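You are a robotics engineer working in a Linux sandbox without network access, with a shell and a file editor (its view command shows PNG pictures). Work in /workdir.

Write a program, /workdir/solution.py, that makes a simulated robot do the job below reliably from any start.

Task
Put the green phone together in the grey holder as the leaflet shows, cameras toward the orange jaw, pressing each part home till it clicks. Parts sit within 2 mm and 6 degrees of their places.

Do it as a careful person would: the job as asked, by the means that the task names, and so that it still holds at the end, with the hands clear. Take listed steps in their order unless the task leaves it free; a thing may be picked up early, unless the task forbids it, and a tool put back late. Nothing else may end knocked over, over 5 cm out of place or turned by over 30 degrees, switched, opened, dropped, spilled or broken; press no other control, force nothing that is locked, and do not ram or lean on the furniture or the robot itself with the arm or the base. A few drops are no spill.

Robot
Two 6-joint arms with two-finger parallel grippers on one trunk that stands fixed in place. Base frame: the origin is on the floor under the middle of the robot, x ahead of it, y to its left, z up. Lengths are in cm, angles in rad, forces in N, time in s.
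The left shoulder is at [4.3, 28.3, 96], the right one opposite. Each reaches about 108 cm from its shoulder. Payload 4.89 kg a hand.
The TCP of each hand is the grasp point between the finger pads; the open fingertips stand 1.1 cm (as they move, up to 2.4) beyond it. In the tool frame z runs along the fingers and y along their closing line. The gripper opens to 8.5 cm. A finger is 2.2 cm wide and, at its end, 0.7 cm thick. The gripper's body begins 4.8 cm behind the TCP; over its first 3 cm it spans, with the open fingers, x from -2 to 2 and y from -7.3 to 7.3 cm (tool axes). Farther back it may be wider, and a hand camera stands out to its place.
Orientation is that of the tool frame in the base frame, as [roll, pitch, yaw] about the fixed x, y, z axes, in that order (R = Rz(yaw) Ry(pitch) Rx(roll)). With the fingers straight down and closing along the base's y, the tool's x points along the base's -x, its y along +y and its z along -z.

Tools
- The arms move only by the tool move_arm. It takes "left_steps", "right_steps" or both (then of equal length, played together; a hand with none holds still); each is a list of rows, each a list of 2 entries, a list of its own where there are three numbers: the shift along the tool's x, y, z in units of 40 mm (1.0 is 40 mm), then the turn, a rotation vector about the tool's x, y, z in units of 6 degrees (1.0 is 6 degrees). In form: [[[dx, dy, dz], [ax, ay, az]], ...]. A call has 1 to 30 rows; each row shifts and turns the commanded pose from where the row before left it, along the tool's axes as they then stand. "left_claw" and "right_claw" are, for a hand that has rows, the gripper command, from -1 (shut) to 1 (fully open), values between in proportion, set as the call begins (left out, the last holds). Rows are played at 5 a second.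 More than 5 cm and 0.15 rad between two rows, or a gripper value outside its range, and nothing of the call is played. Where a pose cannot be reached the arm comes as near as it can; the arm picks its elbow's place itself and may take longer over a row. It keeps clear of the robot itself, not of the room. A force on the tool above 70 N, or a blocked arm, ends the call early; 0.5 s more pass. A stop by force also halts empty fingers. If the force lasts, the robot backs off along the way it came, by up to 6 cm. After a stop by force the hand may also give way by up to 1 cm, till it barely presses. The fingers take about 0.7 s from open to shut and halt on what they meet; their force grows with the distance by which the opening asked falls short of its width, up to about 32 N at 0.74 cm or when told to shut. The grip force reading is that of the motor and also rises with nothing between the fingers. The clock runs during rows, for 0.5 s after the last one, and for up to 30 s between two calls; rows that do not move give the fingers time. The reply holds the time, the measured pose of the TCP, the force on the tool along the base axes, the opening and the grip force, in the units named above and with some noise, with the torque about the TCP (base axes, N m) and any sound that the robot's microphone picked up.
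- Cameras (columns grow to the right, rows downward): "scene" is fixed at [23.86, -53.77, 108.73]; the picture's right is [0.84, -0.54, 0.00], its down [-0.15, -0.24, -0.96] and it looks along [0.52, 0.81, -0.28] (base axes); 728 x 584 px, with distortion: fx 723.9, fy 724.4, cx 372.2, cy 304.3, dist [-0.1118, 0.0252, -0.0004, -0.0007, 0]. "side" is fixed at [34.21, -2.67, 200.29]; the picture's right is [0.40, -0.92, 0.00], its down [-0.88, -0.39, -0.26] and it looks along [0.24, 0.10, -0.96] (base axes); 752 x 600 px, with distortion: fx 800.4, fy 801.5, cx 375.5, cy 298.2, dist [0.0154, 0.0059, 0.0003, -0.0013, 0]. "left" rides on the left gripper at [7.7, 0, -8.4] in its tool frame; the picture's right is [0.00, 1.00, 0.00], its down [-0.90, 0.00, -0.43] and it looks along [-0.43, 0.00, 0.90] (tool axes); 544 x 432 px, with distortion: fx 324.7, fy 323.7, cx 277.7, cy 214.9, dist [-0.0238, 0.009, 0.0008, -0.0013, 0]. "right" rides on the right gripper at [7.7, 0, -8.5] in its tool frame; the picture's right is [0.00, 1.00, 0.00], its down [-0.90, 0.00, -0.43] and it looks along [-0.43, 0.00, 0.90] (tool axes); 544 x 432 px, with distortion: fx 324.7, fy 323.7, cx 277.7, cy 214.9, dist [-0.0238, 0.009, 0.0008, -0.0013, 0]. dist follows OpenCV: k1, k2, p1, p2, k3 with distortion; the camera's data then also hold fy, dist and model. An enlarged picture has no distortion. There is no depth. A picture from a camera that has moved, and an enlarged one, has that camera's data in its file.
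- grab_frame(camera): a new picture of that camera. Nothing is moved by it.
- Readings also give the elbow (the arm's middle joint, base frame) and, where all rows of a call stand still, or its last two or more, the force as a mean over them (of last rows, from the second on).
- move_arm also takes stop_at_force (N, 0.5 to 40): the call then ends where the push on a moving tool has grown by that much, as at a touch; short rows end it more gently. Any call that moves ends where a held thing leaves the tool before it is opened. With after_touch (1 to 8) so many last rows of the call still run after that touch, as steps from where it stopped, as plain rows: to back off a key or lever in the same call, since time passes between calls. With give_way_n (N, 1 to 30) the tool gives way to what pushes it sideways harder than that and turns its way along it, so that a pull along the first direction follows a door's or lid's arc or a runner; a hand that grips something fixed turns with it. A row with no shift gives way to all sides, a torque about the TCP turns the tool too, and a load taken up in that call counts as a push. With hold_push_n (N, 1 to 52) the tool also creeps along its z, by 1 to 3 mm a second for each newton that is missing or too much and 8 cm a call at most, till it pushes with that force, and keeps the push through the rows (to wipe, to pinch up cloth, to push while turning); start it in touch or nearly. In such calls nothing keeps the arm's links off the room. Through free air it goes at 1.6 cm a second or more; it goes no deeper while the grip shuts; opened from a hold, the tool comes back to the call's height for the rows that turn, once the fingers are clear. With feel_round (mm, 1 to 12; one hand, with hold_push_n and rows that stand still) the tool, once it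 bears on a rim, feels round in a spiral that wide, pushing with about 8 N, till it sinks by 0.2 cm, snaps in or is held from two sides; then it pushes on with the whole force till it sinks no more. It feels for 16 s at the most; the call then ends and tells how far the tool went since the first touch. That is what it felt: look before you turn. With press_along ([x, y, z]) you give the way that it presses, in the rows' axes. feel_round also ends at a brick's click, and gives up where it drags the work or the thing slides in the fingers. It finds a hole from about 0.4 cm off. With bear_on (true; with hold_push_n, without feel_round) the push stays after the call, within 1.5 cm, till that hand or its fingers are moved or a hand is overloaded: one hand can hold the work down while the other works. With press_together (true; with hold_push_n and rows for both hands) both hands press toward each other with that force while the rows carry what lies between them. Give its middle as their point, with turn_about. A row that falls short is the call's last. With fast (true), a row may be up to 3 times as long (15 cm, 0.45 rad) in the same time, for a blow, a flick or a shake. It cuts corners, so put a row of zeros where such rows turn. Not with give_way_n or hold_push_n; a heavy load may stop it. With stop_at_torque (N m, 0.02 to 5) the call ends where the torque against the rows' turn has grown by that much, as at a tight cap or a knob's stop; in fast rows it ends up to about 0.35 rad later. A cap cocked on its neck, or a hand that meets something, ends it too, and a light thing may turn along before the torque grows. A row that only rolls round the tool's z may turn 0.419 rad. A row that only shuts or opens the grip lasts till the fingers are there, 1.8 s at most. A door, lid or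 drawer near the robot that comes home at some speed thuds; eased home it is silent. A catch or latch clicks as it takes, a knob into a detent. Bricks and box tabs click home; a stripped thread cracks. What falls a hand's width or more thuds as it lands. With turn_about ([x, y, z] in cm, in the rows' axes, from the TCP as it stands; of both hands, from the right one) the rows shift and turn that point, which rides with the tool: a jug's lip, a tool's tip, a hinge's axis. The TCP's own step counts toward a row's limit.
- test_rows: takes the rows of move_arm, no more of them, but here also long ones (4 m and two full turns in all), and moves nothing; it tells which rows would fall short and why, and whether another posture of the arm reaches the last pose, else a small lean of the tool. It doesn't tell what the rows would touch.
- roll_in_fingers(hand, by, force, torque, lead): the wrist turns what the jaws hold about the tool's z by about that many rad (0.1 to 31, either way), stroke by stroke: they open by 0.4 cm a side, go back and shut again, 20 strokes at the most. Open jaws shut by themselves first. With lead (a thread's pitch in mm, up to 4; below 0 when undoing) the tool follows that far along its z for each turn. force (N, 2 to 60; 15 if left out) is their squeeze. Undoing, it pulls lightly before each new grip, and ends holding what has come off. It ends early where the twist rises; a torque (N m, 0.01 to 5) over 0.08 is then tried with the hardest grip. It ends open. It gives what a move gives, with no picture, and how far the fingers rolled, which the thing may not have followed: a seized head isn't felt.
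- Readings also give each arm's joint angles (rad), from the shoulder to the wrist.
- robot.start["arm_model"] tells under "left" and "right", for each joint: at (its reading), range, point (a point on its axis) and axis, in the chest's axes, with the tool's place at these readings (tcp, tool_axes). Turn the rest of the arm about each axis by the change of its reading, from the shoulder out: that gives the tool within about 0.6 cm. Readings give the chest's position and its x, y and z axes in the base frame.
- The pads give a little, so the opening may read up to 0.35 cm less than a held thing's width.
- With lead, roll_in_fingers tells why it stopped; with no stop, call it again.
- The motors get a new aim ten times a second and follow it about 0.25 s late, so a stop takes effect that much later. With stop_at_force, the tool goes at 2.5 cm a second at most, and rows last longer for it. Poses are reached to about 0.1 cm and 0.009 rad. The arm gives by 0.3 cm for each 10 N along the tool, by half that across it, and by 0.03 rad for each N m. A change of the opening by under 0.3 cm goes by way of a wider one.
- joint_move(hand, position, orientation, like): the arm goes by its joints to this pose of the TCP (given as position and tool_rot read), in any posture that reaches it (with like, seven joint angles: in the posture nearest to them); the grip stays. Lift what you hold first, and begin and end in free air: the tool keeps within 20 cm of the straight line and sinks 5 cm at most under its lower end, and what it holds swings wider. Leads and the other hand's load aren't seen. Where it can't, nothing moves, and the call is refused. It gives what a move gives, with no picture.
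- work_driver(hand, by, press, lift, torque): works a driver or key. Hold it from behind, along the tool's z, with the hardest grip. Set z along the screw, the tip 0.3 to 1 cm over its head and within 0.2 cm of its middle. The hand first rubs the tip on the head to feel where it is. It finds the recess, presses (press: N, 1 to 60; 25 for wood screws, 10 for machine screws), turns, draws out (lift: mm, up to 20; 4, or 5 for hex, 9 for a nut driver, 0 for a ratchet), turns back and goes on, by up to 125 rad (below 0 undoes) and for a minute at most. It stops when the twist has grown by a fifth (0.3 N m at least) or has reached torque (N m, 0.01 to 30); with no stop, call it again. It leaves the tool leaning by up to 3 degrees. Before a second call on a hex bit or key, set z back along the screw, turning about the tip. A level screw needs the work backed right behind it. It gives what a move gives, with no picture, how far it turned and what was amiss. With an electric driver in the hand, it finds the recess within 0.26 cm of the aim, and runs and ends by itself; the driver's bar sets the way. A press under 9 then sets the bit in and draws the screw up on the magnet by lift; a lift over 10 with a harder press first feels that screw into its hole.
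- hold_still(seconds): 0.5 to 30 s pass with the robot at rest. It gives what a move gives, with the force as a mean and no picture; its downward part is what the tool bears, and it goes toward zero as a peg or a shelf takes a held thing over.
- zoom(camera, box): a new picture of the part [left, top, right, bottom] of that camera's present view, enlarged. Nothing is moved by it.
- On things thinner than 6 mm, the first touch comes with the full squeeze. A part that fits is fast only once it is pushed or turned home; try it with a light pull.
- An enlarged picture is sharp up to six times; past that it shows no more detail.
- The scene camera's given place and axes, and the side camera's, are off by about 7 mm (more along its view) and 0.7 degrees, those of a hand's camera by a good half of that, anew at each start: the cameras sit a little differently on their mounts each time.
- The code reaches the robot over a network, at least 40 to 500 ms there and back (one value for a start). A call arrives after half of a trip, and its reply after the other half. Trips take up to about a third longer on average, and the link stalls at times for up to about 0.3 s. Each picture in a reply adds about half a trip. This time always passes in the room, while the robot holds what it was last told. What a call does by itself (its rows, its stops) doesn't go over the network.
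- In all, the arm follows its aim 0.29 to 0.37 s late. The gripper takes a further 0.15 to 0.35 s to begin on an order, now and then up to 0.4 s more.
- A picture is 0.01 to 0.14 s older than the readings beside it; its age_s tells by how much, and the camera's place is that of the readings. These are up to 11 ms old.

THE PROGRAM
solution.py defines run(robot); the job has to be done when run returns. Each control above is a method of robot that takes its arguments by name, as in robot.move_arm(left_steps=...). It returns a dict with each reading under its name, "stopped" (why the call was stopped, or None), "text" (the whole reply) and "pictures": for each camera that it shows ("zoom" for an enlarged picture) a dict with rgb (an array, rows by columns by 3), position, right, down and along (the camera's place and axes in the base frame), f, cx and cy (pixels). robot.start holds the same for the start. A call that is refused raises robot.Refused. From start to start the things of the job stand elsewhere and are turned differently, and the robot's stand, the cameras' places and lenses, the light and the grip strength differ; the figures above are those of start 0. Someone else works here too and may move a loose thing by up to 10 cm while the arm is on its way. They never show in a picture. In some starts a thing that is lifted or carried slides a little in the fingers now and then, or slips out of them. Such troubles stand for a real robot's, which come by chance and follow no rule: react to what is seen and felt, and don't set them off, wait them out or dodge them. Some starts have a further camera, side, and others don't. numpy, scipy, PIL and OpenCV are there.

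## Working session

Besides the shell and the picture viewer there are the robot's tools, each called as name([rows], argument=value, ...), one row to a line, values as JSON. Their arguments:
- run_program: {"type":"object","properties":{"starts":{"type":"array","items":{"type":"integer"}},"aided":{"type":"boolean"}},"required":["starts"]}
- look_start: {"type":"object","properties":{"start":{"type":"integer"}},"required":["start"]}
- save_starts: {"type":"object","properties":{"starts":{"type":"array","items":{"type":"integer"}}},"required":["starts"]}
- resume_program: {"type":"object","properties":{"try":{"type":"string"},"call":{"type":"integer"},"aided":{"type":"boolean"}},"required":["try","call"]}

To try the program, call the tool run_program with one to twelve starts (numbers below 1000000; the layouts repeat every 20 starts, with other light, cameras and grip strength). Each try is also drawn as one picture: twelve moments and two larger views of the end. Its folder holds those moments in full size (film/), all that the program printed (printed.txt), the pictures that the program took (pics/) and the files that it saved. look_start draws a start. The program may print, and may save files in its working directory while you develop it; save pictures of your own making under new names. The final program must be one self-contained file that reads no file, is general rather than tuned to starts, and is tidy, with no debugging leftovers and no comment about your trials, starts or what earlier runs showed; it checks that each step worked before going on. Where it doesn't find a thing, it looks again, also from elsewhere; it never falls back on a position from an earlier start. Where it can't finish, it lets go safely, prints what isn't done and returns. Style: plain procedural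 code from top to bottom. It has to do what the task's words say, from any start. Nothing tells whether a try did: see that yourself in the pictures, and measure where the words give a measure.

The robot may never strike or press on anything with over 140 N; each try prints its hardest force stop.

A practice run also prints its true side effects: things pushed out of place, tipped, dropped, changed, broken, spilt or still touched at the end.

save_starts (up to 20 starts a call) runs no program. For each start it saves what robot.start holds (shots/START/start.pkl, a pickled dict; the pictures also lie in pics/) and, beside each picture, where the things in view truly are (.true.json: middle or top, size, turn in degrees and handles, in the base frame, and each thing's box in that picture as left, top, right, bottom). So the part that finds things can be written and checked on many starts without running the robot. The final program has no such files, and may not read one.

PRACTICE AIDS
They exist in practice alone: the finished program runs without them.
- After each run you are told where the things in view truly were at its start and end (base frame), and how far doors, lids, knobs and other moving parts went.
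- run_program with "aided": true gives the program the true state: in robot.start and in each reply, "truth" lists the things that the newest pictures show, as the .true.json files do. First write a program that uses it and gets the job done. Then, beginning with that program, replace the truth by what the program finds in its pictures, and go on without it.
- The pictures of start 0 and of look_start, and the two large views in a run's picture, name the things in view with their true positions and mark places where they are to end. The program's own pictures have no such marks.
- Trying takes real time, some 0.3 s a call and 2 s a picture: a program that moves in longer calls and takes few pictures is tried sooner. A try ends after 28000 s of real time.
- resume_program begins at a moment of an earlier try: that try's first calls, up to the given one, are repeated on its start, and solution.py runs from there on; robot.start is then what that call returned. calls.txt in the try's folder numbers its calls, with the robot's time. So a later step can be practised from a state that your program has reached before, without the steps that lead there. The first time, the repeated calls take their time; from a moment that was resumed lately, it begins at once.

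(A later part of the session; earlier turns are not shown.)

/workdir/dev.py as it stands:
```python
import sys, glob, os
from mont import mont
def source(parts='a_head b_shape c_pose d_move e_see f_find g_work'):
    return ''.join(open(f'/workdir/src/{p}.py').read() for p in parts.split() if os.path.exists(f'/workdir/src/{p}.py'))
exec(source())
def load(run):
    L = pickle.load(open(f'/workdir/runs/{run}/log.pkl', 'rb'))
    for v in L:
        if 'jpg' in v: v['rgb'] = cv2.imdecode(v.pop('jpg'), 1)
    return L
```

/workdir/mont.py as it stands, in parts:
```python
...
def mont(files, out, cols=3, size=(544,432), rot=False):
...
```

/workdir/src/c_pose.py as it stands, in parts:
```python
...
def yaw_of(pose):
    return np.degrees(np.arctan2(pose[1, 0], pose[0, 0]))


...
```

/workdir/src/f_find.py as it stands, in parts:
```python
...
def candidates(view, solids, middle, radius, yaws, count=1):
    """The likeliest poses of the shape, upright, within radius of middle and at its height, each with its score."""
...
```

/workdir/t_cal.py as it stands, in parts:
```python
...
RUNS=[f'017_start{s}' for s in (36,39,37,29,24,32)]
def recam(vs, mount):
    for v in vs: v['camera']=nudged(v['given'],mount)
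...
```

```bash
cd /workdir; cat exp12.py; cat ba2.py; ls runs; ls runs/016_start1 runs/017_start24; ls shots/1 shots/1/pics
```

```text
# name: where it lies, pocket (u, v, z), tip height over its foot, grip shift along u, top, press shift
JOB = {'main board': ((62.936, -13.817), (3.818, -.878, 0), -.1, 0, .3, 0),
       'earpiece': ((68.334, -23.842), (5.767, -.063, 0), .08, 0, .45, 0),
       'main camera': ((73.946, -13.468), (5.427, 1.82, 0), .13, 0, .55, 0),
       'wide camera': ((68.548, -18.455), (3.82, 1.82, 0), .08, -.35, .5, -.45),
       'usb board': ((73.538, -24.046), (-5.642, 1.11, 0), -.12, 0, .3, 0),
       'vibration motor': ((73.741, -18.671), (-4.39, 1.61, 0), .05, 0, .4, 0),
       'loudspeaker': ((68.772, -13.256), (-5.05, -1.587, 0), .13, 0, .5, 0),
       'slim battery': ((75.446, 20.455), (-.7, 0, 0), .08, 0, .45, 0),
       'board cover': ((62.622, -21.832), (3.818, -.878, .3), -.15, 0, .2, 0),
       'port cover': ((57.564, -18.031), (-5.642, 1.11, .3), -.15, 0, .2, 0),
       'green back shell': ((62.484, 20.413), (0, 0, 0), .2, 0, .8, 0)}
def touch(hand, depth, force=3, tag='touch'):
    return move(hand, lifted(hand['aim'], -depth), stride=.15, stop_at_force=force, tag=tag)
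def run(robot):
    L, R = make_hand(robot, 'left'), make_hand(robot, 'right')
    F = placed([69.988, -.013, 76.0], .04); H = R
    for name, (at, pocket, h, shift, top, pshift) in JOB.items():
        print('=====', name)
        big = at[1] > 0
        if big and H is R: move(R, lifted(R['aim'], 8)); move(R, placed([55, -35, 92]) @ DOWN); H = L; move(L, placed([62, 20, 88]) @ DOWN)
        if not big and H is L: move(L, lifted(L['aim'], 8)); move(L, placed([55, 35, 92]) @ DOWN); H = R; move(R, placed([62, -15, 88]) @ DOWN)
        foot = 74.6 if 'shell' in name else 75.2
        B = placed([*at, foot], 0 if big else -2.2); w = 2 * MODEL[name][0, 4]; size = max(4.5, w + 2.2, 2.6 * MODEL[name][0, 3])
        move(H, lifted(B, 4.5) @ DOWN, w + 1, still=2)
        B = measure(H, name, lifted(B, .04), size, 'before', tilt=0); dz = B[2, 3] - foot; B[2, 3] = foot
        G = placed([shift, 0, tip(w) + h]) @ DOWN
        move(H, B @ G, still=1); settle(H, B @ G, tol=.06, tries=4, tag='settled')
        for d in (.2, -.12, -.6): grip(H, w + d)
        G = inv(B) @ H['pose']
        move(H, lifted(H['aim'], 2.5), still=2, tag='up')
        T = lifted(measure(H, name, lifted(H['pose'] @ inv(G), dz), size, 'held'), -dz); G = inv(T) @ H['pose']
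        P = F @ placed([pocket[0], pocket[1], .35 + pocket[2]])
        move(H, lifted(P @ G, 1.8)); move(H, lifted(P @ G, .6), still=1); settle(H, lifted(P @ G, .6), tol=.04, tag='above')
        touch(H, .9); print('   part over its place', (inv(P) @ H['pose'] @ inv(G))[:3, 3])
        if big:
            for f in (6, 10): r = touch(H, .8, f, 'press held')
            print('   part over its place', (inv(P) @ H['pose'] @ inv(G))[:3, 3])
        grip(H, w + .35, 'open'); move(H, lifted(H['aim'], 2), still=2)
        T = measure(H, name, lifted(P, dz), size, 'left', tilt=.1); print('   off', (inv(lifted(P, dz)) @ T)[:3, 3])
        G = placed([pshift, 0, tip(0) + top]) @ DOWN
        move(H, lifted(P @ G, 1.5), 0, still=2); move(H, lifted(P @ G, .4))
        for f in (3, 6, 10, 15):
            r = touch(H, 1.2, f, 'press %d' % f); print('   over', round(H['pose'][2, 3] - (P @ G)[2, 3], 2))
            if 'heard' in r['text']: break
        move(H, lifted(P @ G, 2)); grip(H, w + 1, still=1)
        T = measure(H, name, lifted(P, dz), size, 'pressed', tilt=.1); print('   off', (inv(lifted(P, dz)) @ T)[:3, 3]); truth(name)
    dump()
from t_cal import *
import shapes_io, scipy.sparse as sp
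ALIAS={'bare phone frame':'frame','slim battery':'battery','green back shell':'back shell','holder end':'holder'}
def old(run):
    out=[]
    for l in pickle.load(open(f'runs/{run}/log.pkl','rb')):
        if l['hand']=='scene': continue
        p,r,h=l['pic'],l['read'],l['hand']; ro,pi,ya=np.degrees(r[h+'_tool_rot']); tool=placed(r[h+'_position'],ya,pi,ro); g=tool@CAMERA
        g[:3,:3]=Rotation.from_matrix(np.c_[p['right'],p['down'],p['along']]).as_matrix()
        out.append(dict(rgb=p['rgb'],f=p['f'],centre=np.array([p['cx'],p['cy']]),given=g,camera=g,tool=tool,opening=r[h+'_opening'],side=h,tag=l['tag'],fit=l.get('fit'),name=l.get('name')))
    return out
def init():
    hands=[]
    for run in RUNS:
        L=load(run)
        for side in('left','right'):
            V=[v for v in L if v['side']==side]; G={}
            for v in V:
                if v['tag'] not in('lookout','large mat','small mat'): G.setdefault(ALIAS.get(v['tag'],v['tag']),[]).append(v)
            m=np.zeros(6); vs=G['holder']
            H=line_up(vs[:4],SHAPES['holder'],placed([*vs[0]['truth'][:2],74]),2,range(-4,5,2),m); recam(V,m)
            H,q=fit(vs[:4],SHAPES['holder'],H,[1,1,1,0,0,.05],.3,mount=m); recam(V,m)
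            H,q=fit(vs,SHAPES['holder'],H,[1,1,1,0,0,.05],.15,mount=m); recam(V,m)
            things=[dict(name='holder',views=vs,pose=H)]
            for k,vs in G.items():
                if k=='holder': continue
                t=vs[0]['truth']; T=placed([*t['centre'][:2],t['foot_top_z'][0]],t['yaw']+90); tl=.1*(k=='back shell')
                T=line_up(vs,SHAPES[k],T,1,t['yaw']+90+np.arange(-6,7,2))
                T,q=fit(vs,SHAPES[k],T,[1,1,1,tl,tl,.1],.12+3*tl); things.append(dict(name=k,views=vs,pose=T))
                print(run,side,k,T[:3,3],round(yaw_of(T)-t['yaw']-90,1),round(tilt_of(T),1),t['tilt'],round(q,2))
            hands.append(dict(run=run,side=side,mount=m,things=things))
    A=old('005_start1')+old('007_start1')
    POS={'main board':(62.936,-13.817),'earpiece':(68.334,-23.842),'main camera':(73.946,-13.468),'wide camera':(68.548,-18.455),'usb board':(73.538,-24.046),'vibration motor':(73.741,-18.671),'loudspeaker':(68.772,-13.256),'battery':(75.446,20.455),'board cover':(62.622,-21.832),'port cover':(57.564,-18.031),'back shell':(62.484,20.413),'frame':(68.08,12.03),'holder':(70,-.015)}
    for side,m in(('left',[0.0242,-0.18643,-0.05736,-0.00479,0.00302,-0.00067]),('right',[-0.22361,-0.29902,0.13201,0.00366,-0.00182,0.00494])):
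        V=[v for v in A if v['side']==side and v['tag']!='fingers']; m=np.array(m); recam(V,m); G={}; things=[]
        for v in V: G.setdefault(ALIAS.get(v['tag'],v['tag']),[]).append(v)
        for k,vs in G.items():
            T=placed([*POS[k],{'holder':74,'back shell':74.6}.get(k,75.2)],-2.2 if POS[k][1]<-5 else .2)
            T,q=fit(vs,SHAPES[k],T,[1,1,1,0,0,.1],.1); things.append(dict(name=k,views=vs,pose=T)); print('old',side,k,T[:3,3],round(q,2))
        hands.append(dict(run='old',side=side,mount=m,things=things))
    return hands
def freedom(name,S):
    """columns: linear map from free numbers to the solids' 6 numbers"""
    cols=[]
    def col(*terms):
        c=np.zeros((len(S),6))
        for j,k,w in terms: c[j,k]=w
        cols.append(c.ravel())
    if name=='holder':
        for j in(0,1): col((j,0,-1),(j,3,1)); col((j,1,-1),(j,4,1))
        col((0,5,1),*[(j,2,1) for j in(1,2,4,6,8,10,12)]); col((1,5,1))
        col((2,3,1),(3,3,1),(8,0,-1),(9,0,-1)); col((2,0,1),(8,3,-1),*[(j,3,1) for j in(4,5,6,7)],*[(j,0,-1) for j in(10,11,12,13)]); col((3,0,1),(9,3,-1))
        col(*[(j,4,1) for j in(2,3,4,5,8,9,10,11)],*[(j,1,-1) for j in(2,3,6,7,8,9,12,13)])
        col((4,1,1),(10,1,1),(6,4,-1),(12,4,-1)); col((5,1,1),(11,1,1),(7,4,-1),(13,4,-1))
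        col(*[(j,0,1) for j in(4,5,6,7)],*[(j,3,-1) for j in(10,11,12,13)])
        col(*[(j,5,1) for j in range(2,14,2)],*[(j,2,1) for j in range(3,14,2)]); col(*[(j,5,1) for j in range(3,14,2)])
        return np.array(cols).T
    col((0,0,-1),(0,3,1)); col((0,1,-1),(0,4,1))
    flat=[j for j in range(1,len(S)) if S[j,5]-S[j,2]<.05]; tall=[j for j in range(1,len(S)) if j not in flat]
    if name=='frame': col((0,5,1),*[(j,2,1) for j in tall],*[(j,k,1) for j in flat for k in(2,5)])
    else:
        col((0,5,1),*[(j,2,1) for j in tall])
        if flat: col(*[(j,k,1) for j in flat for k in(2,5)])
    for j in range(1,len(S)):
        if S[j,6]: col((j,0,1),(j,3,1)); col((j,1,1),(j,4,1)); col((j,0,-1),(j,1,-1),(j,3,1),(j,4,1))
        else:
            for k in(0,1,3,4): col((j,k,1))
            if j in tall: col((j,5,1))
    return np.array(cols).T
def order(name,S):
    flat=[j for j in range(1,len(S)) if S[j,5]-S[j,2]<.05]
    if name in('holder','frame'): return
    for j in flat:
        under=[S[i,5] for i in range(j) if (S[i,:2]<S[j,3:5]).all() and (S[i,3:5]>S[j,:2]).all()]
        S[j,5]=max(S[j,5],max(under)+.002); S[j,2]=S[j,5]-.002
def joint(hands,reaches,frozen=()):
    FR={k:freedom(k,S) for k,S in SHAPES.items()}; n=0; at={}; sig=[]
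    def new(key,s):
        nonlocal n; at[key]=np.arange(n,n+len(s)); n+=len(s); sig.extend(s)
    for k in SHAPES: new(k,[1e-5 if k in frozen else .05]*FR[k].shape[1])
    for i,h in enumerate(hands):
        new((i,),[1]*3+[.02]*3); new((i,'z'),[.02]); h.setdefault('z',0.)
        for j,t in enumerate(h['things']):
            free=t['name']=='back shell' and t['pose'][2,3]<74.45 or t.get('free')
            if not free:
                t['pose']=placed([*t['pose'][:2,3],t.get('foot',{'holder':74,'back shell':74.6}.get(t['name'],75.2))+h['z']],yaw_of(t['pose']))
            new((i,j),[1,1,1,.1,.1,.1] if free else [1,1,1e-6,1e-7,1e-7,.1])
            for k,v in enumerate(t['views']): new((i,j,k),[.013]*3); v.setdefault('off',np.zeros(3))
    sig=np.array(sig)
    for reach in reaches:
        blocks=[]; x0=np.zeros(n); stats={}
        for i,h in enumerate(hands):
            x0[at[i,'z']]=h['z']
            for j,t in enumerate(h['things']):
                S=SHAPES[t['name']]
                for k,v in enumerate(t['views']):
                    x0[at[i,j,k]]=v['off']; v['camera']=nudged(v['given'],h['mount']+np.r_[v['off'],0,0,0])
                    e=v['edges']=match_edges(v,S,t['pose'],t.get('others',[]),reach*v['f']**-1*norm(v['camera'][:3,3]-t['pose'][:3,3]))
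                    if e is None: continue
                    ok=np.isfinite(e['offset']); a,b=edge_slopes(v,t['pose'],e); D=np.zeros((len(a),len(S),6)); r=np.arange(len(a))
                    D[r,e['solid'],:3]=a[:,:3]*(1-e['fraction']); D[r,e['solid'],3:]=a[:,:3]*e['fraction']
                    J=np.c_[D.reshape(len(a),-1)@FR[t['name']],b,a[:,2],a,b[:,:3]]; idx=np.r_[at[t['name']],at[i,],at[i,'z'],at[i,j],at[i,j,k]]
                    blocks.append((idx,J[ok]*sig[idx],e['offset'][ok],e['softness'])); stats.setdefault(t['name'],[]).append(abs(e['offset']))
        d=np.zeros(n)
        for _ in range(6):
            A=np.eye(n); g=-x0/sig
            for idx,J,o,k in blocks:
                w=.25/(k*k+(J@d[idx]-o)**2); A[np.ix_(idx,idx)]+=J.T@(J*w[:,None]); g[idx]+=J.T@(w*o)
            d=np.linalg.solve(A,g)
        d*=sig
        for k,S in SHAPES.items(): S[:,:6]+=(FR[k]@d[at[k]]).reshape(-1,6); order(k,S)
        for i,h in enumerate(hands):
            h['mount']+=d[at[i,]]; dz=d[at[i,'z']][0]; h['z']+=dz
            for j,t in enumerate(h['things']):
                t['pose']=lifted(nudged(t['pose'],d[at[i,j]]),dz)
                for k,v in enumerate(t['views']): v['off']+=d[at[i,j,k]]
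        print(reach,{k[:6]:(round(float(np.median(np.concatenate(s))),2),round(float(np.mean(np.concatenate(s)<1.2)),2)) for k,s in stats.items()},flush=True)
    print('z',np.array([h['z'] for h in hands]),'off',np.std([v['off'] for h in hands for t in h['things'] for v in t['views']],0))
if __name__=='__main__':
    hands=init()
    joint(hands,(5,4,3,3,2,2))
    shapes_io.write(SHAPES); pickle.dump(hands,open('my/hands.pkl','wb'))
002_start2
003_start2
004_start1
005_start1
006_start1
007_start1
008_start1
009_start1
010_start1
011_start1
012_start1
013_start1
014_start1
015_start1
016_start1
017_start24
017_start29
017_start32
017_start36
017_start37
017_start39
runs/016_start1:
calls.txt
film
film.png
fit01.png
fit02.png
fit03.png
fit04.png
fit05.png
fit06.png
fit07.png
fit08.png
fit09.png
fit10.png
fit11.png
fit12.png
fit13.png
fit14.png
fit15.png
fit16.png
fit17.png
fit18.png
fit19.png
fit20.png
fit21.png
fit22.png
fit23.png
fit24.png
fit25.png
fit26.png
fit27.png
fit28.png
fit29.png
fit30.png
fit31.png
fit32.png
fit33.png
fit34.png
fit35.png
fit36.png
fit37.png
fit38.png
fit39.png
fit40.png
fit41.png
fit42.png
fit43.png
fit44.png
log.pkl
pics
printed.txt
solution.py

runs/017_start24:
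calls.txt
film
film.png
log.pkl
moves.txt
pics
printed.txt
solution.py
shots/1:
pics
start.pkl

shots/1/pics:
000_left.json
000_left.png
000_left.true.json
000_right.json
000_right.png
000_right.true.json
000_scene.json
000_scene.png
000_scene.true.json
000_side.json
000_side.png
000_side.true.json
```

```bash
cd /workdir; cat runs/016_start1/printed.txt | cut -c1-260 | head -150; cat shots/1/pics/000_scene.true.json | head -c 2500
```

```text
===== main board
before main board [ 62.927 -13.831  75.28 ] [ 0.    0.   -2.21] tool [ 0.101  0.169 -4.16 ] n 267 374
settled (2) r t 67.2 at [ 62.96 -13.86  77.38] err [ 0.03 -0.03 -0.03] F [-0.4 -0.9  0.2] M [-0.04, 0.0, 0.01] w 4.46 0.0 
up r t 72.6 at [ 62.93 -14.04  79.88] err [-0.13 -0.32 -0.26] F [-0.47  0.13  0.31] M [-0.01, 0.0, 0.0] w 3.45 22.9 
held main board [ 62.932 -14.066  77.66 ] [-0.4   2.31 -2.24] tool [ 0.003 -0.022 -2.22 ] n 182 311
above (5) r t 81.1 at [73.7  -0.91 79.26] err [-0.01 -0.03  0.01] F [ 0.6 -0.2  0.5] M [-0.01, 0.0, -0.02] w 3.45 23.3 
touch r t 82.7 at [73.73 -0.83 78.95] err [-0.17 -0.18  0.44] F [ 0.3 -0.3  0.2] M [-0.02, -0.01, 0.0] w 3.45 23.1 stopped in row 5 (right hand):
   part over its place [0.018 0.052 0.303]
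open r t 84.0 at [73.73 -0.83 78.95] err [0. 0. 0.] F [-0.08 -0.19  0.27] M [0.01, 0.03, 0.0] w 3.77 0.1 
left main board [73.767 -0.905 76.595] [-0.48 -4.54 -0.54] tool [-0.127 -0.064 -4.343] n 257 374
   off [-0.04  -0.017  0.166]
press 3 r t 89.5 at [73.83 -0.91 79.06] err [ 0.02 -0.02  0.81] F [0.2 0.3 1. ] M [-0.01, -0.02, 0.0] w 0.0 34.1 heard: snap | stopped in row 6 (right hand):
   over 0.01
pressed main board [73.839 -0.905 76.472] [ 0.32  2.58 -0.69] tool [ 0.099 -0.029 -4.608] n 240 374
   off [ 0.032 -0.017  0.042]
   truth {'name': 'main board', 'centre': [73.8, -0.9, 76.5], 'size': [3.4, 2.6, 0.3], 'yaw': -91.0, 'tilt': 0, 'foot_top_z': [76.4, 76.7]}
===== earpiece
before earpiece [ 68.326 -23.84   75.211] [ 0.   0.  -2.2] tool [-0.089 -0.04  -4.449] n 142 142
settled (1) r t 96.8 at [ 68.29 -23.86  77.67] err [-0.04 -0.02 -0.03] F [ 0.4 -0.2 -0.4] M [0.04, 0.01, 0.02] w 2.8 0.0 
up r t 102.1 at [ 68.27 -23.84  80.3 ] err [ 0.04  0.05 -0.02] F [-0.12  0.04  0.49] M [-0.02, 0.0, -0.01] w 1.8 23.3 
held earpiece [ 68.336 -23.846  77.884] [ 0.45  0.56 -2.57] tool [ 0.052 -0.002 -2.417] n 115 115
above (4) r t 109.1 at [75.63 -0.07 79.44] err [-0.04 -0.02  0.06] F [0.8 0.2 0.3] M [-0.01, -0.02, 0.0] w 1.8 23.8 
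touch r t 110.7 at [75.62 -0.07 79.09] err [-0.04  0.04  0.59] F [0.8 0.4 0.1] M [-0.02, -0.03, -0.01] w 1.8 23.3 stopped in row 5 (right hand):
   part over its place [-0.045 -0.02   0.314]
open r t 112.4 at [75.6  -0.14 79.1 ] err [-0.02 -0.07  0.01] F [0.15 0.22 0.34] M [-0.01, -0.02, -0.03] w 2.11 0.0 
left earpiece [75.657 -0.108 76.576] [-0.88  3.92 -0.78] tool [-0.003  0.19  -4.443] n 89 142
   off [-0.098 -0.036  0.215]
press 3 r t 117.7 at [75.74 -0.11 79.31] err [-0.02 -0.04  0.91] F [-0.7  0.   0.6] M [0.0, 0.01, 0.0] w 0.01 33.4 heard: snap | stopped in row 5 (right hand):
   over 0.11
pressed earpiece [75.686 -0.093 76.535] [-0.31  2.24 -0.86] tool [-0.016 -0.027 -4.546] n 120 142
   off [-0.069 -0.021  0.174]
   truth {'name': 'earpiece', 'centre': [75.8, -0.1, 76.6], 'size': [1.8, 0.9, 0.5], 'yaw': -91.0, 'tilt': 0, 'foot_top_z': [76.4, 76.8]}
===== main camera
before main camera [ 73.933 -13.45   75.316] [ 0.   -0.   -2.21] tool [-0.006 -0.074 -4.204] n 143 182
settled (2) r t 125.5 at [ 73.91 -13.45  77.78] err [-0.02  0.    0.02] F [0.3 0.  0.5] M [-0.03, 0.02, -0.01] w 2.51 0.1 
up r t 131.3 at [ 73.86 -13.32  80.15] err [-0.05  0.16 -0.21] F [-0.19 -0.11  0.2 ] M [-0.01, -0.04, 0.01] w 1.49 23.2 
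held main camera [ 73.927 -13.338  77.609] [ 0.34 -1.05 -1.7 ] tool [ 0.073 -0.012 -2.541] n 120 132
above (5) r t 139.4 at [75.47  1.77 79.64] err [ 0.08 -0.07  0.03] F [-0.1  0.8  0.1] M [-0.02, -0.01, -0.01] w 1.49 23.4 
touch r t 141.2 at [75.47  1.74 79.21] err [ 0.08 -0.08  0.42] F [-0.6 -0.8  1.7] M [0.01, -0.01, -0.01] w 1.49 23.1 stopped in row 6 (right hand):
   part over its place [ 0.087 -0.111  0.202]
open r t 142.5 at [75.38  1.82 79.24] err [-0.09  0.08  0.03] F [-0.01  0.03  0.04] M [-0.02, -0.01, 0.01] w 1.82 0.0 
left main camera [75.416  1.769 76.604] [ 0.05 -0.37  0.23] tool [ 0.211 -0.101 -4.725] n 151 182
   off [ 0.002 -0.042  0.138]
press 3 r t 147.9 at [75.27  1.82 79.31] err [-0.14  0.01  0.81] F [-0.2  1.   1.1] M [0.01, 0.02, -0.03] w 0.0 34.0 heard: snap | stopped in row 6 (right hand):
   over 0.01
pressed main camera [75.405  1.784 76.476] [ 0.16 -0.34  0.26] tool [ 0.034 -0.068 -4.884] n 177 182
   off [-0.009 -0.026  0.01 ]
   truth {'name': 'main camera', 'centre': [75.4, 1.8, 76.6], 'size': [1.5, 1.5, 0.6], 'yaw': -90.0, 'tilt': 0, 'foot_top_z': [76.4, 76.9]}
===== wide camera
before wide camera [ 68.561 -18.432  75.213] [ 0.    0.   -2.16] tool [-0.009  0.07  -4.297] n 184 184
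settled (3) r t 157.7 at [ 68.25 -18.41  77.82] err [0.04 0.01 0.11] F [ 0.2  0.4 -0.1] M [0.0, -0.02, -0.04] w 2.47 0.0 
up r t 163.7 at [ 68.23 -18.4   80.24] err [ 0.08 -0.   -0.1 ] F [-0.22  0.11  0.31] M [-0.01, 0.0, 0.03] w 1.52 23.7 
held wide camera [ 68.552 -18.405  77.658] [ 1.21 -0.01 -2.22] tool [ 0.312  0.009 -2.584] n 145 145
above (5) r t 172.2 at [73.6   1.81 79.55] err [ 0.11 -0.05  0.01] F [ 0.2  0.7 -1.1] M [0.02, -0.01, 0.0] w 1.52 23.7 
touch r t 173.8 at [73.62  1.84 79.27] err [0.13 0.03 0.56] F [-0.7  0.4  0.3] M [0.01, -0.02, -0.03] w 1.52 22.7 stopped in row 5 (right hand):
   part over its place [ 0.143 -0.018  0.326]
open r t 175.1 at [73.62  1.85 79.27] err [0.   0.01 0.  ] F [-0.06 -0.04  0.18] M [0.02, 0.0, 0.01] w 1.87 0.0 
left wide camera [73.706  1.845 76.671] [0.04 1.07 0.14] tool [ 0.102 -0.041 -4.662] n 168 184
   off [-0.101  0.035  0.308]
press 3 r t 180.5 at [73.29  1.85 79.26] err [-0.07  0.04  0.81] F [0.2 0.1 1.1] M [-0.01, -0.04, -0.01] w 0.0 33.7 heard: snap | stopped in row 6 (right hand):
   over 0.01
pressed wide camera [73.627  1.815 76.646] [-0.21  1.39  0.02] tool [ 0.342 -0.109 -4.565] n 127 185
   off [-0.18   0.006  0.283]
   truth {'name': 'wide camera', 'centre': [73.8, 1.8, 76.6], 'size': [1.5, 1.3, 0.5], 'yaw': -90.0, 'tilt': 0, 'foot_top_z': [76.4, 76.9]}
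===== usb board
before usb board [ 73.568 -24.041  75.25 ] [ 0.   -0.   -2.34] tool [-0.105 -0.278 -4.49 ] n 145 159
settled (1) r t 188.0 at [ 73.6  -24.06  77.42] err [ 0.03 -0.02 -0.02] F [ 0.4 -0.9 -0.1] M [-0.01, -0.02, -0.01] w 4.0 0.1 
up r t 193.4 at [ 73.51 -24.04  79.86] err [-0.01  0.15 -0.09] F [-0.52 -0.06  0.38] M [-0.03, 0.02, -0.03] w 2.96 24.0 
held usb board [ 73.484 -24.056  77.673] [-0.62 -0.21 -1.49] tool [-0.032 -0.018 -2.187] n 109 125
above (1) r t 197.7 at [64.37  1.1  79.14] err [-0.01  0.01 -0.05] F [-0.1  0.  -0.3] M [0.0, 0.01, -0.02] w 2.96 23.4 
touch r t 199.1 at [64.38  1.1  78.98] err [-0.01  0.03  0.8 ] F [-0.2 -0.8  0.9] M [0.03, 0.0, 0.02] w 2.96 23.9 stopped in row 4 (right hand):
   part over its place [0.003 0.018 0.393]
open r t 200.3 at [64.38  1.1  78.98] err [0. 0. 0.] F [ 0.04 -0.03  0.07] M [-0.01, -0.01, 0.0] w 3.29 0.0 
left usb board [64.333  1.039 76.519] [-0.99 -1.81  0.37] tool [-0.017 -0.106 -4.38 ] n 129 164
   off [-0.013 -0.054  0.12 ]
press 3 r t 205.7 at [64.34  1.03 79.05] err [-0.01 -0.06  0.8 ] F [0.1 0.6 0.1] M [0.0, -0.02, 0.03] w 0.02 33.7 heard: snap | stopped in row 5 (right hand):
   over -0.0
pressed usb board [64.541  1.102 76.136] [0.1  5.23 1.47] tool [ 0.231 -0.016 -4.844] n 99 161
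   off [ 0.196  0.009 -0.264]
   truth {'name': 'usb board', 'centre': [64.4, 1.1, 76.5], 'size': [3.0, 1.1, 0.3], 'yaw': -89.0, 'tilt': 0, 'foot_top_z': [76.4, 76.7]}
===== vibration motor
before vibration motor [ 73.741 -18.67   75.27 ] [ 0.    0.   -2.23] tool [-0.062  0.043 -4.42 ] n 159 159
settled (2) r t 213.8 at [ 73.75 -18.63  77.61] err [ 0.01  0.04 -0.06] F [-0.7  1.2  0.3] M [0.01, -0.01, 0.03] w 3.01 0.1 
up r t 219.2 at [ 73.73 -18.67  80.13] err [0.13 0.02 0.04] F [-0.2  -0.07  0.25] M [0.03, 0.0, 0.01] w 1.97 23.4 
held vibration motor [ 73.76  -18.697  77.752] [-0.07  0.57 -1.91] tool [ 0.031 -0.018 -2.378] n 113 115
above (2) r t 224.1 at [65.52  1.58 79.37] err [-0.02 -0.04 -0.03] F [-0.7 -1.4  0.2] M [-0.01, 0.01, 0.02] w 1.97 23.6 
touch r t 225.9 at [65.54  1.58 79.09] err [ 0.09 -0.03  0.51] F [-0.9 -0.3 -1.2] M [0.01, -0.01, -0.01] w 1.97 23.4 stopped in row 6 (right hand):
   part over its place [ 0.001 -0.04   0.293]
open r t 227.4 at [65.54  1.58 79.1 ] err [0.   0.   0.01] F [-0.06  0.04  0.24] M [-0.03, 0.01, -0.01] w 2.31 0.1 
left vibration motor [65.593  1.561 76.603] [-0.04  2.57  0.49] tool [-0.006 -0.092 -4.417] n 146 159
   off [-0.004 -0.033  0.183]
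press 3 r t 232.7 at [65.58  1.68 79.21] err [-0.02  0.09  0.86] F [ 0.3 -0.5  1.3] M [-0.02, -0.01, 0.01] w 0.02 34.0 heard: snap | stopped in row 5 (right hand):
   over 0.06
pressed vibration motor [65.552  1.593 76.466] [-0.02  0.89  0.38] tool [ 0.063  0.004 -4.635] n 152 159
   off [-0.045 -0.001  0.046]
   truth {'name': 'vibration motor', 'centre': [65.6, 1.6, 76.6], 'size': [2.0, 1.0, 0.4], 'yaw': -90.0, 'tilt': 0, 'foot_top_z': [76.4, 76.8]}
===== loudspeaker
before loudspeaker [ 68.762 -13.255  75.258] [-0.   -0.   -2.21] tool [ 0.124  0.207 -4.492] n 507 507
settled (1) r t 239.7 at [ 68.77 -13.26  77.74] err [ 0.01 -0.   -0.  ] F [ 0.2  0.  -0.3] M [-0.02, -0.04, -0.01] w 3.01 0.0 
up r t 245.0 at [ 68.78 -13.25  80.25] err [-0.09 -0.13  0.01] F [-0.37  0.03  0.3 ] M [0.0, -0.02, 0.0] w 1.98 22.9 
held loudspeaker [ 68.734 -13.265  77.755] [ 0.13 -0.11 -2.  ] tool [-0.045 -0.013 -2.495] n 437 437
above (3) r t 250.6 at [64.95 -1.6  79.54] err [-0.04 -0.02  0.04] F [-0.2  0.   0.4] M [-0.02, -0.02, -0.04] w 1.98 23.0 
touch r t 252.4 at [64.95 -1.57 79.07] err [ 0.05 -0.04  0.42] F [ 0.9 -0.2  2.3] M [0.03, -0.02, 0.03] w 1.98 23.3 stopped in row 7 (right hand):
   part over its place [-0.034  0.012  0.167]
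open r t 253.9 at [64.86 -1.55 79.08] err [-0.09  0.02  0.01] F [0.86 0.01 0.68] M [0.03, 0.0, -0.04] w 2.31 0.1 
left loudspeaker [64.952 -1.581 76.541] [-0.08 -2.77 -0.08] tool [ 0.072  0.085 -4.468] n 414 540
   off [0.012 0.023 0.134]
press 3 r t 259.3 at [64.95 -1.62 79.28] err [ 0.01 -0.02  0.83] F [ 0.2 -0.7  1.2] M [-0.02, 0.02, -0.05] w 0.01 33.6 heard: snap | stopped in row 6 (right hand):
   over 0.03
pressed loudspeaker [64.968 -1.616 76.392] [ 0.16 -0.23  0.01] tool [-0.002 -0.029 -4.858] n 475 507
   off [ 0.029 -0.013 -0.016]
   truth {'name': 'loudspeaker', 'centre': [64.9, -1.6, 76.6], 'size': [2.0, 2.3, 0.5], 'yaw': -90.0, 'tilt': 0, 'foot_top_z': [76.4, 76.9]}
===== slim battery
before slim battery [75.446 20.471 75.26 ] [-0.   -0.    0.29] tool [ 0.006  0.254 -4.3  ] n 480 480
settled (1) l t 272.2 at [75.48 20.42 77.49] err [ 0.03 -0.05  0.03] F [-0.5  0.1  1. ] M [0.02, 0.0, -0.03] w 5.48 0.0 
up l t 277.4 at [75.5  20.52 79.97] err [-0.04 -0.07 -0.06] F [-0.28 -0.16 -0.06] M [0.01, 0.02, 0.02] w 4.54 22.9 
held slim battery [75.489 20.535 77.71 ] [-0.09  0.01  0.61] tool [-0.011  0.012 -2.26 ] n 428 432
above (1) l t 281.5 at [69.28 -0.06 79.25] err [-0.02 -0.03 -0.02] F [-0.5 -0.1 -0.9] M [-0.01, 0.01, 0.03] w 4.54 22.8 
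touch l t 283.1 at [69.34 -0.01 78.79] err [-0.07 -0.06  0.51] F [-0.2  0.6  1. ] M [-0.03, -0.03, 0.01] w 4.54 23.4 stopped in row 5 (left hand): 
   part over its place [0.041 0.019 0.119]
press held l t 284.4 at [69.3  -0.01 78.66] err [-0.04  0.    0.67] F [-1.4  0.8  0.9] M [0.04, -0.03, -0.01] w 4.54 22.8 heard: snap | stopped in row 3 (left hand): 
press held l t 285.9 at [69.3  -0.01 78.65] err [0.   0.   0.79] F [-1.  -1.1  1.3] M [0.01, -0.02, 0.02] w 4.54 23.6 stopped in row 5 (left hand): 
   part over its place [ 0.001  0.019 -0.021]
open l t 287.2 at [69.42 -0.02 78.66] err [ 0.12 -0.01  0.01] F [-0.53  0.08  0.11] M [0.0, -0.01, 0.02] w 4.81 0.0 
left slim battery [69.275 -0.011 76.408] [ 0.06 -0.04  0.07] tool [-0.085  0.122 -4.172] n 480 480
   off [-0.013  0.002 -0.003]
press 3 l t 293.2 at [69.41 -0.   79.21] err [0.12 0.01 0.81] F [0.1 0.  0.4] M [0.0, 0.0, 0.0] w 0.01 35.0 stopped in row 5 (left hand): 
   over 0.01
press 6 l t 294.6 at [69.4  -0.   79.21] err [-0.01  0.    1.2 ] F [ 0.5 -0.2  0.3] M [0.01, -0.02, -0.02] w 0.01 34.6 stopped in row 4 (left hand): 
   over 0.01
press 10 l t 296.3 at [69.4   0.01 79.21] err [0.   0.01 1.2 ] F [ 0.4 -1.1  0.5] M [-0.01, -0.02, 0.0] w 0.01 35.3 stopped in row 6 (left hand): 
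   over 0.01
press 15 l t 298.2 at [69.41  0.03 79.21] err [0.01 0.02 1.2 ] F [ 0.4 -0.3  2.4] M [-0.01, 0.02, 0.05] w 0.01 34.3 stopped in row 7 (left hand): 
   over 0.01
pressed slim battery [69.301 -0.018 76.418] [ 0.01 -0.07  0.07] tool [ 0.021  0.084 -4.742] n 480 480
   off [ 0.013 -0.005  0.008]
   truth {'name': 'slim battery', 'centre': [69.3, 0.0, 76.6], 'size': [4.5, 6.0, 0.5], 'yaw': -90.0, 'tilt': 0, 'foot_top_z': [76.4, 76.8]}
===== board cover
before board cover [ 62.626 -21.831  75.247] [ 0.    0.   -2.23] tool [ 0.02  -0.036 -4.083] n 226 226
settled (2) r t 311.6 at [ 62.64 -21.86  77.34] err [ 0.01 -0.03 -0.03] F [ 0.1 -0.5  0.1] M [0.04, -0.01, 0.03] w 4.43 0.0 
up r t 317.8 at [ 62.63 -21.86  79.77] err [ 0.07  0.08 -0.42] F [-0.23 -0.22  0.14] M [0.02, -0.02, 0.0] w 3.41 23.0 
held board cover [ 62.611 -21.875  77.643] [-0.19 -0.25 -2.08] tool [-0.012 -0.008 -2.127] n 162 162
above (5) r t 325.6 at [73.83 -0.89 79.46] err [-0.   -0.01  0.04] F [ 0.5 -0.4  0.6] M [-0.01, 0.0, -0.01] w 3.41 23.5 
touch r t 327.1 at [73.84 -0.9  79.26] err [0.11 0.04 0.25] F [ 0.  -0.2 -0.2] M [0.01, 0.02, 0.01] w 3.41 23.5 stopped in row 5 (right hand):
   part over its place [ 0.011 -0.027  0.436]
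open r t 328.8 at [73.84 -0.9  79.26] err [0. 0. 0.] F [ 0.06 -0.25  0.14] M [0.02, -0.03, -0.01] w 3.77 0.0 
left board cover [73.78  -0.929 76.866] [0.09 0.07 0.24] tool [-0.047 -0.003 -4.405] n 226 226
   off [-0.027 -0.041  0.169]
press 3 r t 334.4 at [73.79 -0.87 79.28] err [-0.02  0.02  0.83] F [-0.2 -0.2  0.5] M [0.0, -0.02, 0.02] w 0.01 34.0 heard: snap | stopped in row 6 (right hand):
   over 0.03
{"time_s": 0.0, "things": [{"name": "bare phone frame", "centre": [68.1, 12.0, 75.5], "size": [5.8, 13.0, 0.6], "yaw": -90.0, "tilt": 0, "foot_top_z": [75.2, 75.8], "box": [340, 343, 437, 372]}, {"name": "main board", "centre": [62.9, -13.8, 75.4], "size": [3.4, 2.6, 0.3], "yaw": -92.0, "tilt": 0, "foot_top_z": [75.2, 75.5], "box": [397, 448, 428, 469]}, {"name": "main camera", "centre": [73.9, -13.4, 75.5], "size": [1.5, 1.5, 0.6], "yaw": -92.0, "tilt": 0, "foot_top_z": [75.2, 75.8], "box": [492, 434, 511, 446]}, {"name": "earpiece", "centre": [68.3, -23.8, 75.4], "size": [1.8, 0.9, 0.5], "yaw": -92.0, "tilt": 0, "foot_top_z": [75.2, 75.7], "box": [487, 493, 502, 508]}, {"name": "wide camera", "centre": [68.5, -18.4, 75.5], "size": [1.5, 1.3, 0.5], "yaw": -92.0, "tilt": 0, "foot_top_z": [75.2, 75.7], "box": [468, 465, 483, 477]}, {"name": "usb board", "centre": [73.5, -24.0, 75.4], "size": [3.0, 1.1, 0.3], "yaw": -92.0, "tilt": 0, "foot_top_z": [75.2, 75.5], "box": [531, 483, 553, 503]}, {"name": "vibration motor", "centre": [73.7, -18.6, 75.4], "size": [2.0, 1.0, 0.4], "yaw": -92.0, "tilt": 0, "foot_top_z": [75.2, 75.6], "box": [512, 457, 528, 471]}, {"name": "loudspeaker", "centre": [68.7, -13.2, 75.5], "size": [2.0, 2.3, 0.5], "yaw": -92.0, "tilt": 0, "foot_top_z": [75.2, 75.7], "box": [447, 439, 471, 454]}, {"name": "slim battery", "centre": [75.4, 20.5, 75.4], "size":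 [4.5, 6.0, 0.5], "yaw": -90.0, "tilt": 0, "foot_top_z": [75.2, 75.7], "box": [394, 322, 440, 340]}, {"name": "board cover", "centre": [62.6, -21.8, 75.3], "size": [3.4, 2.6, 0.2], "yaw": -92.0, "tilt": 0, "foot_top_z": [75.2, 75.4], "box": [418, 487, 453, 512]}, {"name": "port cover", "centre": [57.6, -18.0, 75.3], "size": [3.0, 1.1, 0.2], "yaw": -92.0, "tilt": 0, "foot_top_z": [75.2, 75.4], "box": [368, 477, 384, 496]}, {"name": "green back shell", "centre": [62.4, 20.4, 75.0], "size": [5.8, 13.0, 0.8], "yaw": -90.0, "tilt": 0, "foot_top_z": [74.6, 75.4], "box": [292, 329, 383, 357]}, {"name": "small parts mat", "centre": [65.9, -18.3, 74.6], "size": [16.0, 21.5, 1.2], "yaw": -92.0, "tilt": 0, "foot_top_z": [74.0, 75.2], "box": [341, 432, 577, 548]}, {"name": "large parts mat", "centre": [68.1, 16.2, 74.6], "size": [17.0, 25.0, 1.2], "yaw": -90.0, "tilt": 0, "foot_top_z": [74.0, 75.2], "box": [288, 324, 478, 390]}, {"name": "red tape gun", "centre": [72.4, 40.4, 76.9], "size": [30.7, 12.5, 5.8], "yaw": 10.0, "tilt": 0, "foot_top_z": [74.0, 79.8], "handles": [[63.5, 37.1, 76.9]], "box":
```

View /workdir/runs/016_start1/film.png

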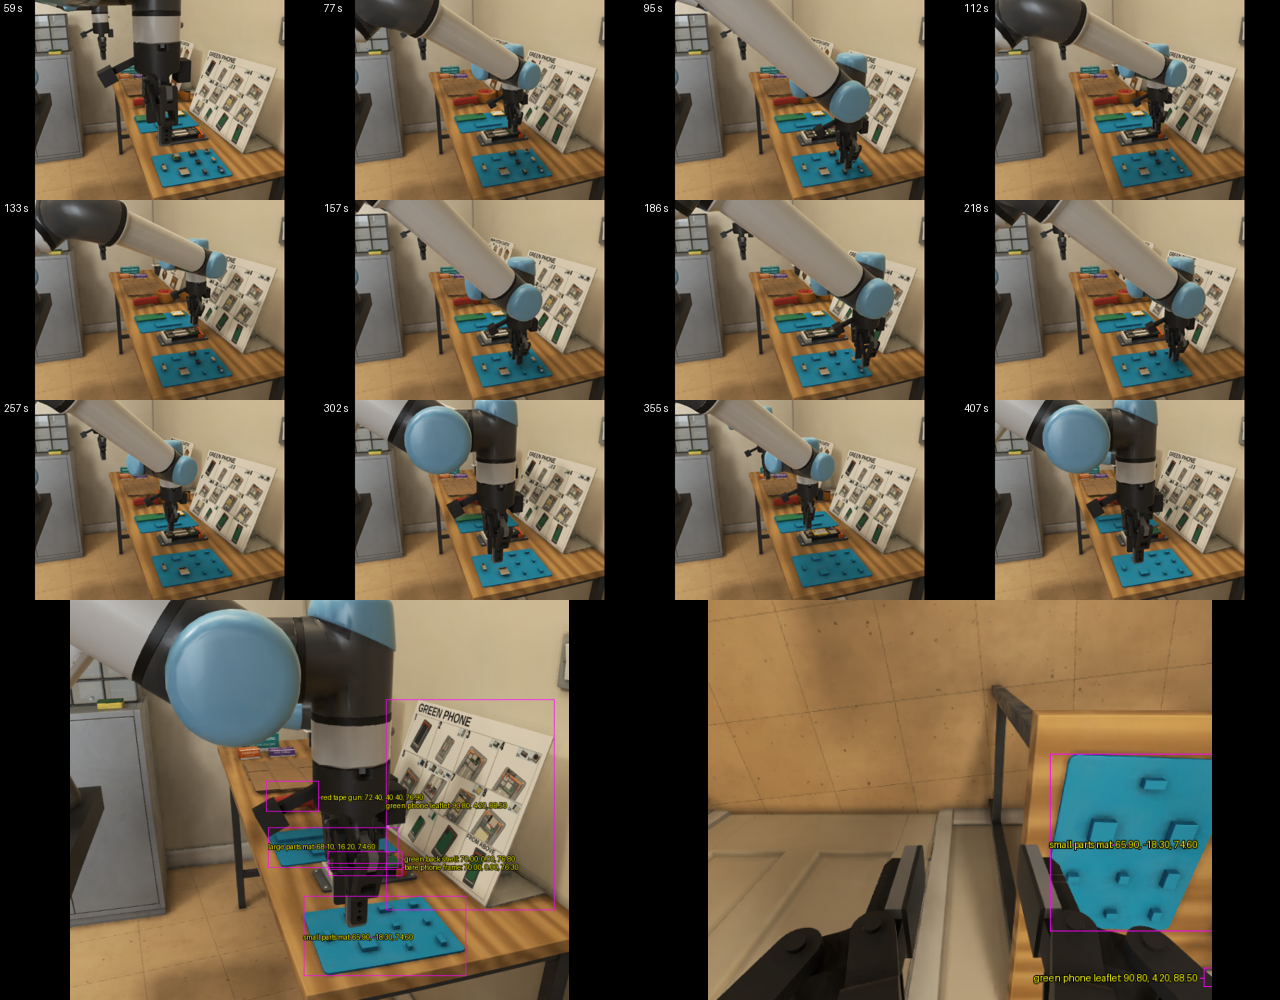

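```bash
cd /workdir; cat > t_find.py <<'E'
from t_cal import *
ALIAS={'bare phone frame':'frame','slim battery':'battery','green back shell':'back shell'}
hands=pickle.load(open('my/hands.pkl','rb'))
ims=[]
for run in RUNS:
    L=load(run)
    for v in L:
        if v['tag'] in('large mat','small mat'):
            m=[h['mount'] for h in hands if h['run']==run and h['side']==v['side']][0]; recam([v],m)
            ims.append(v['rgb'][:,:,::-1].copy())
            T=v['truth']; mat=T['large parts mat' if v['tag']=='large mat' else 'small parts mat']
            out=[]
            for n,t in T.items():
                k=ALIAS.get(n,n)
                if k not in SHAPES or (k in('frame','battery','back shell'))!=(v['tag']=='large mat'): continue
                t0=time.time()
                c=candidates(v,SHAPES[k],np.array([*mat['centre'][:2],t['foot_top_z'][0]]),15,range(0,360,10),4)
                d=[norm(p[:2,3]-t['centre'][:2]) for s,p in c]
                i=int(np.argmin(d))
                out.append('%s r%d %.2f/%.2f d%.1f y%d %.1fs'%(k[:7],i if d[i]<1 else 9,c[i][0],c[1 if i==0 else 0][0],d[i],(yaw_of(c[i][1])-t['yaw']-90+180)%360-180,time.time()-t0))
            print(run,v['tag'],' | '.join(out))
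mont(ims,'my/t.png',4,(400,318))
E
python3 t_find.py
```

```text
017_start36 large mat frame r0 0.77/0.32 d0.2 y4 0.6s | battery r0 0.71/0.37 d0.1 y4 0.8s | back sh r0 0.41/0.39 d0.3 y4 0.3sTraceback (most recent call last):
  File "/workdir/t_find.py", line 11, in <module>
    T=v['truth']; mat=T['large parts mat' if v['tag']=='large mat' else 'small parts mat']
                      ~^^^^^^^^^^^^^^^^^^^^^^^^^^^^^^^^^^^^^^^^^^^^^^^^^^^^^^^^^^^^^^^^^^^
KeyError: 'small parts mat'
```

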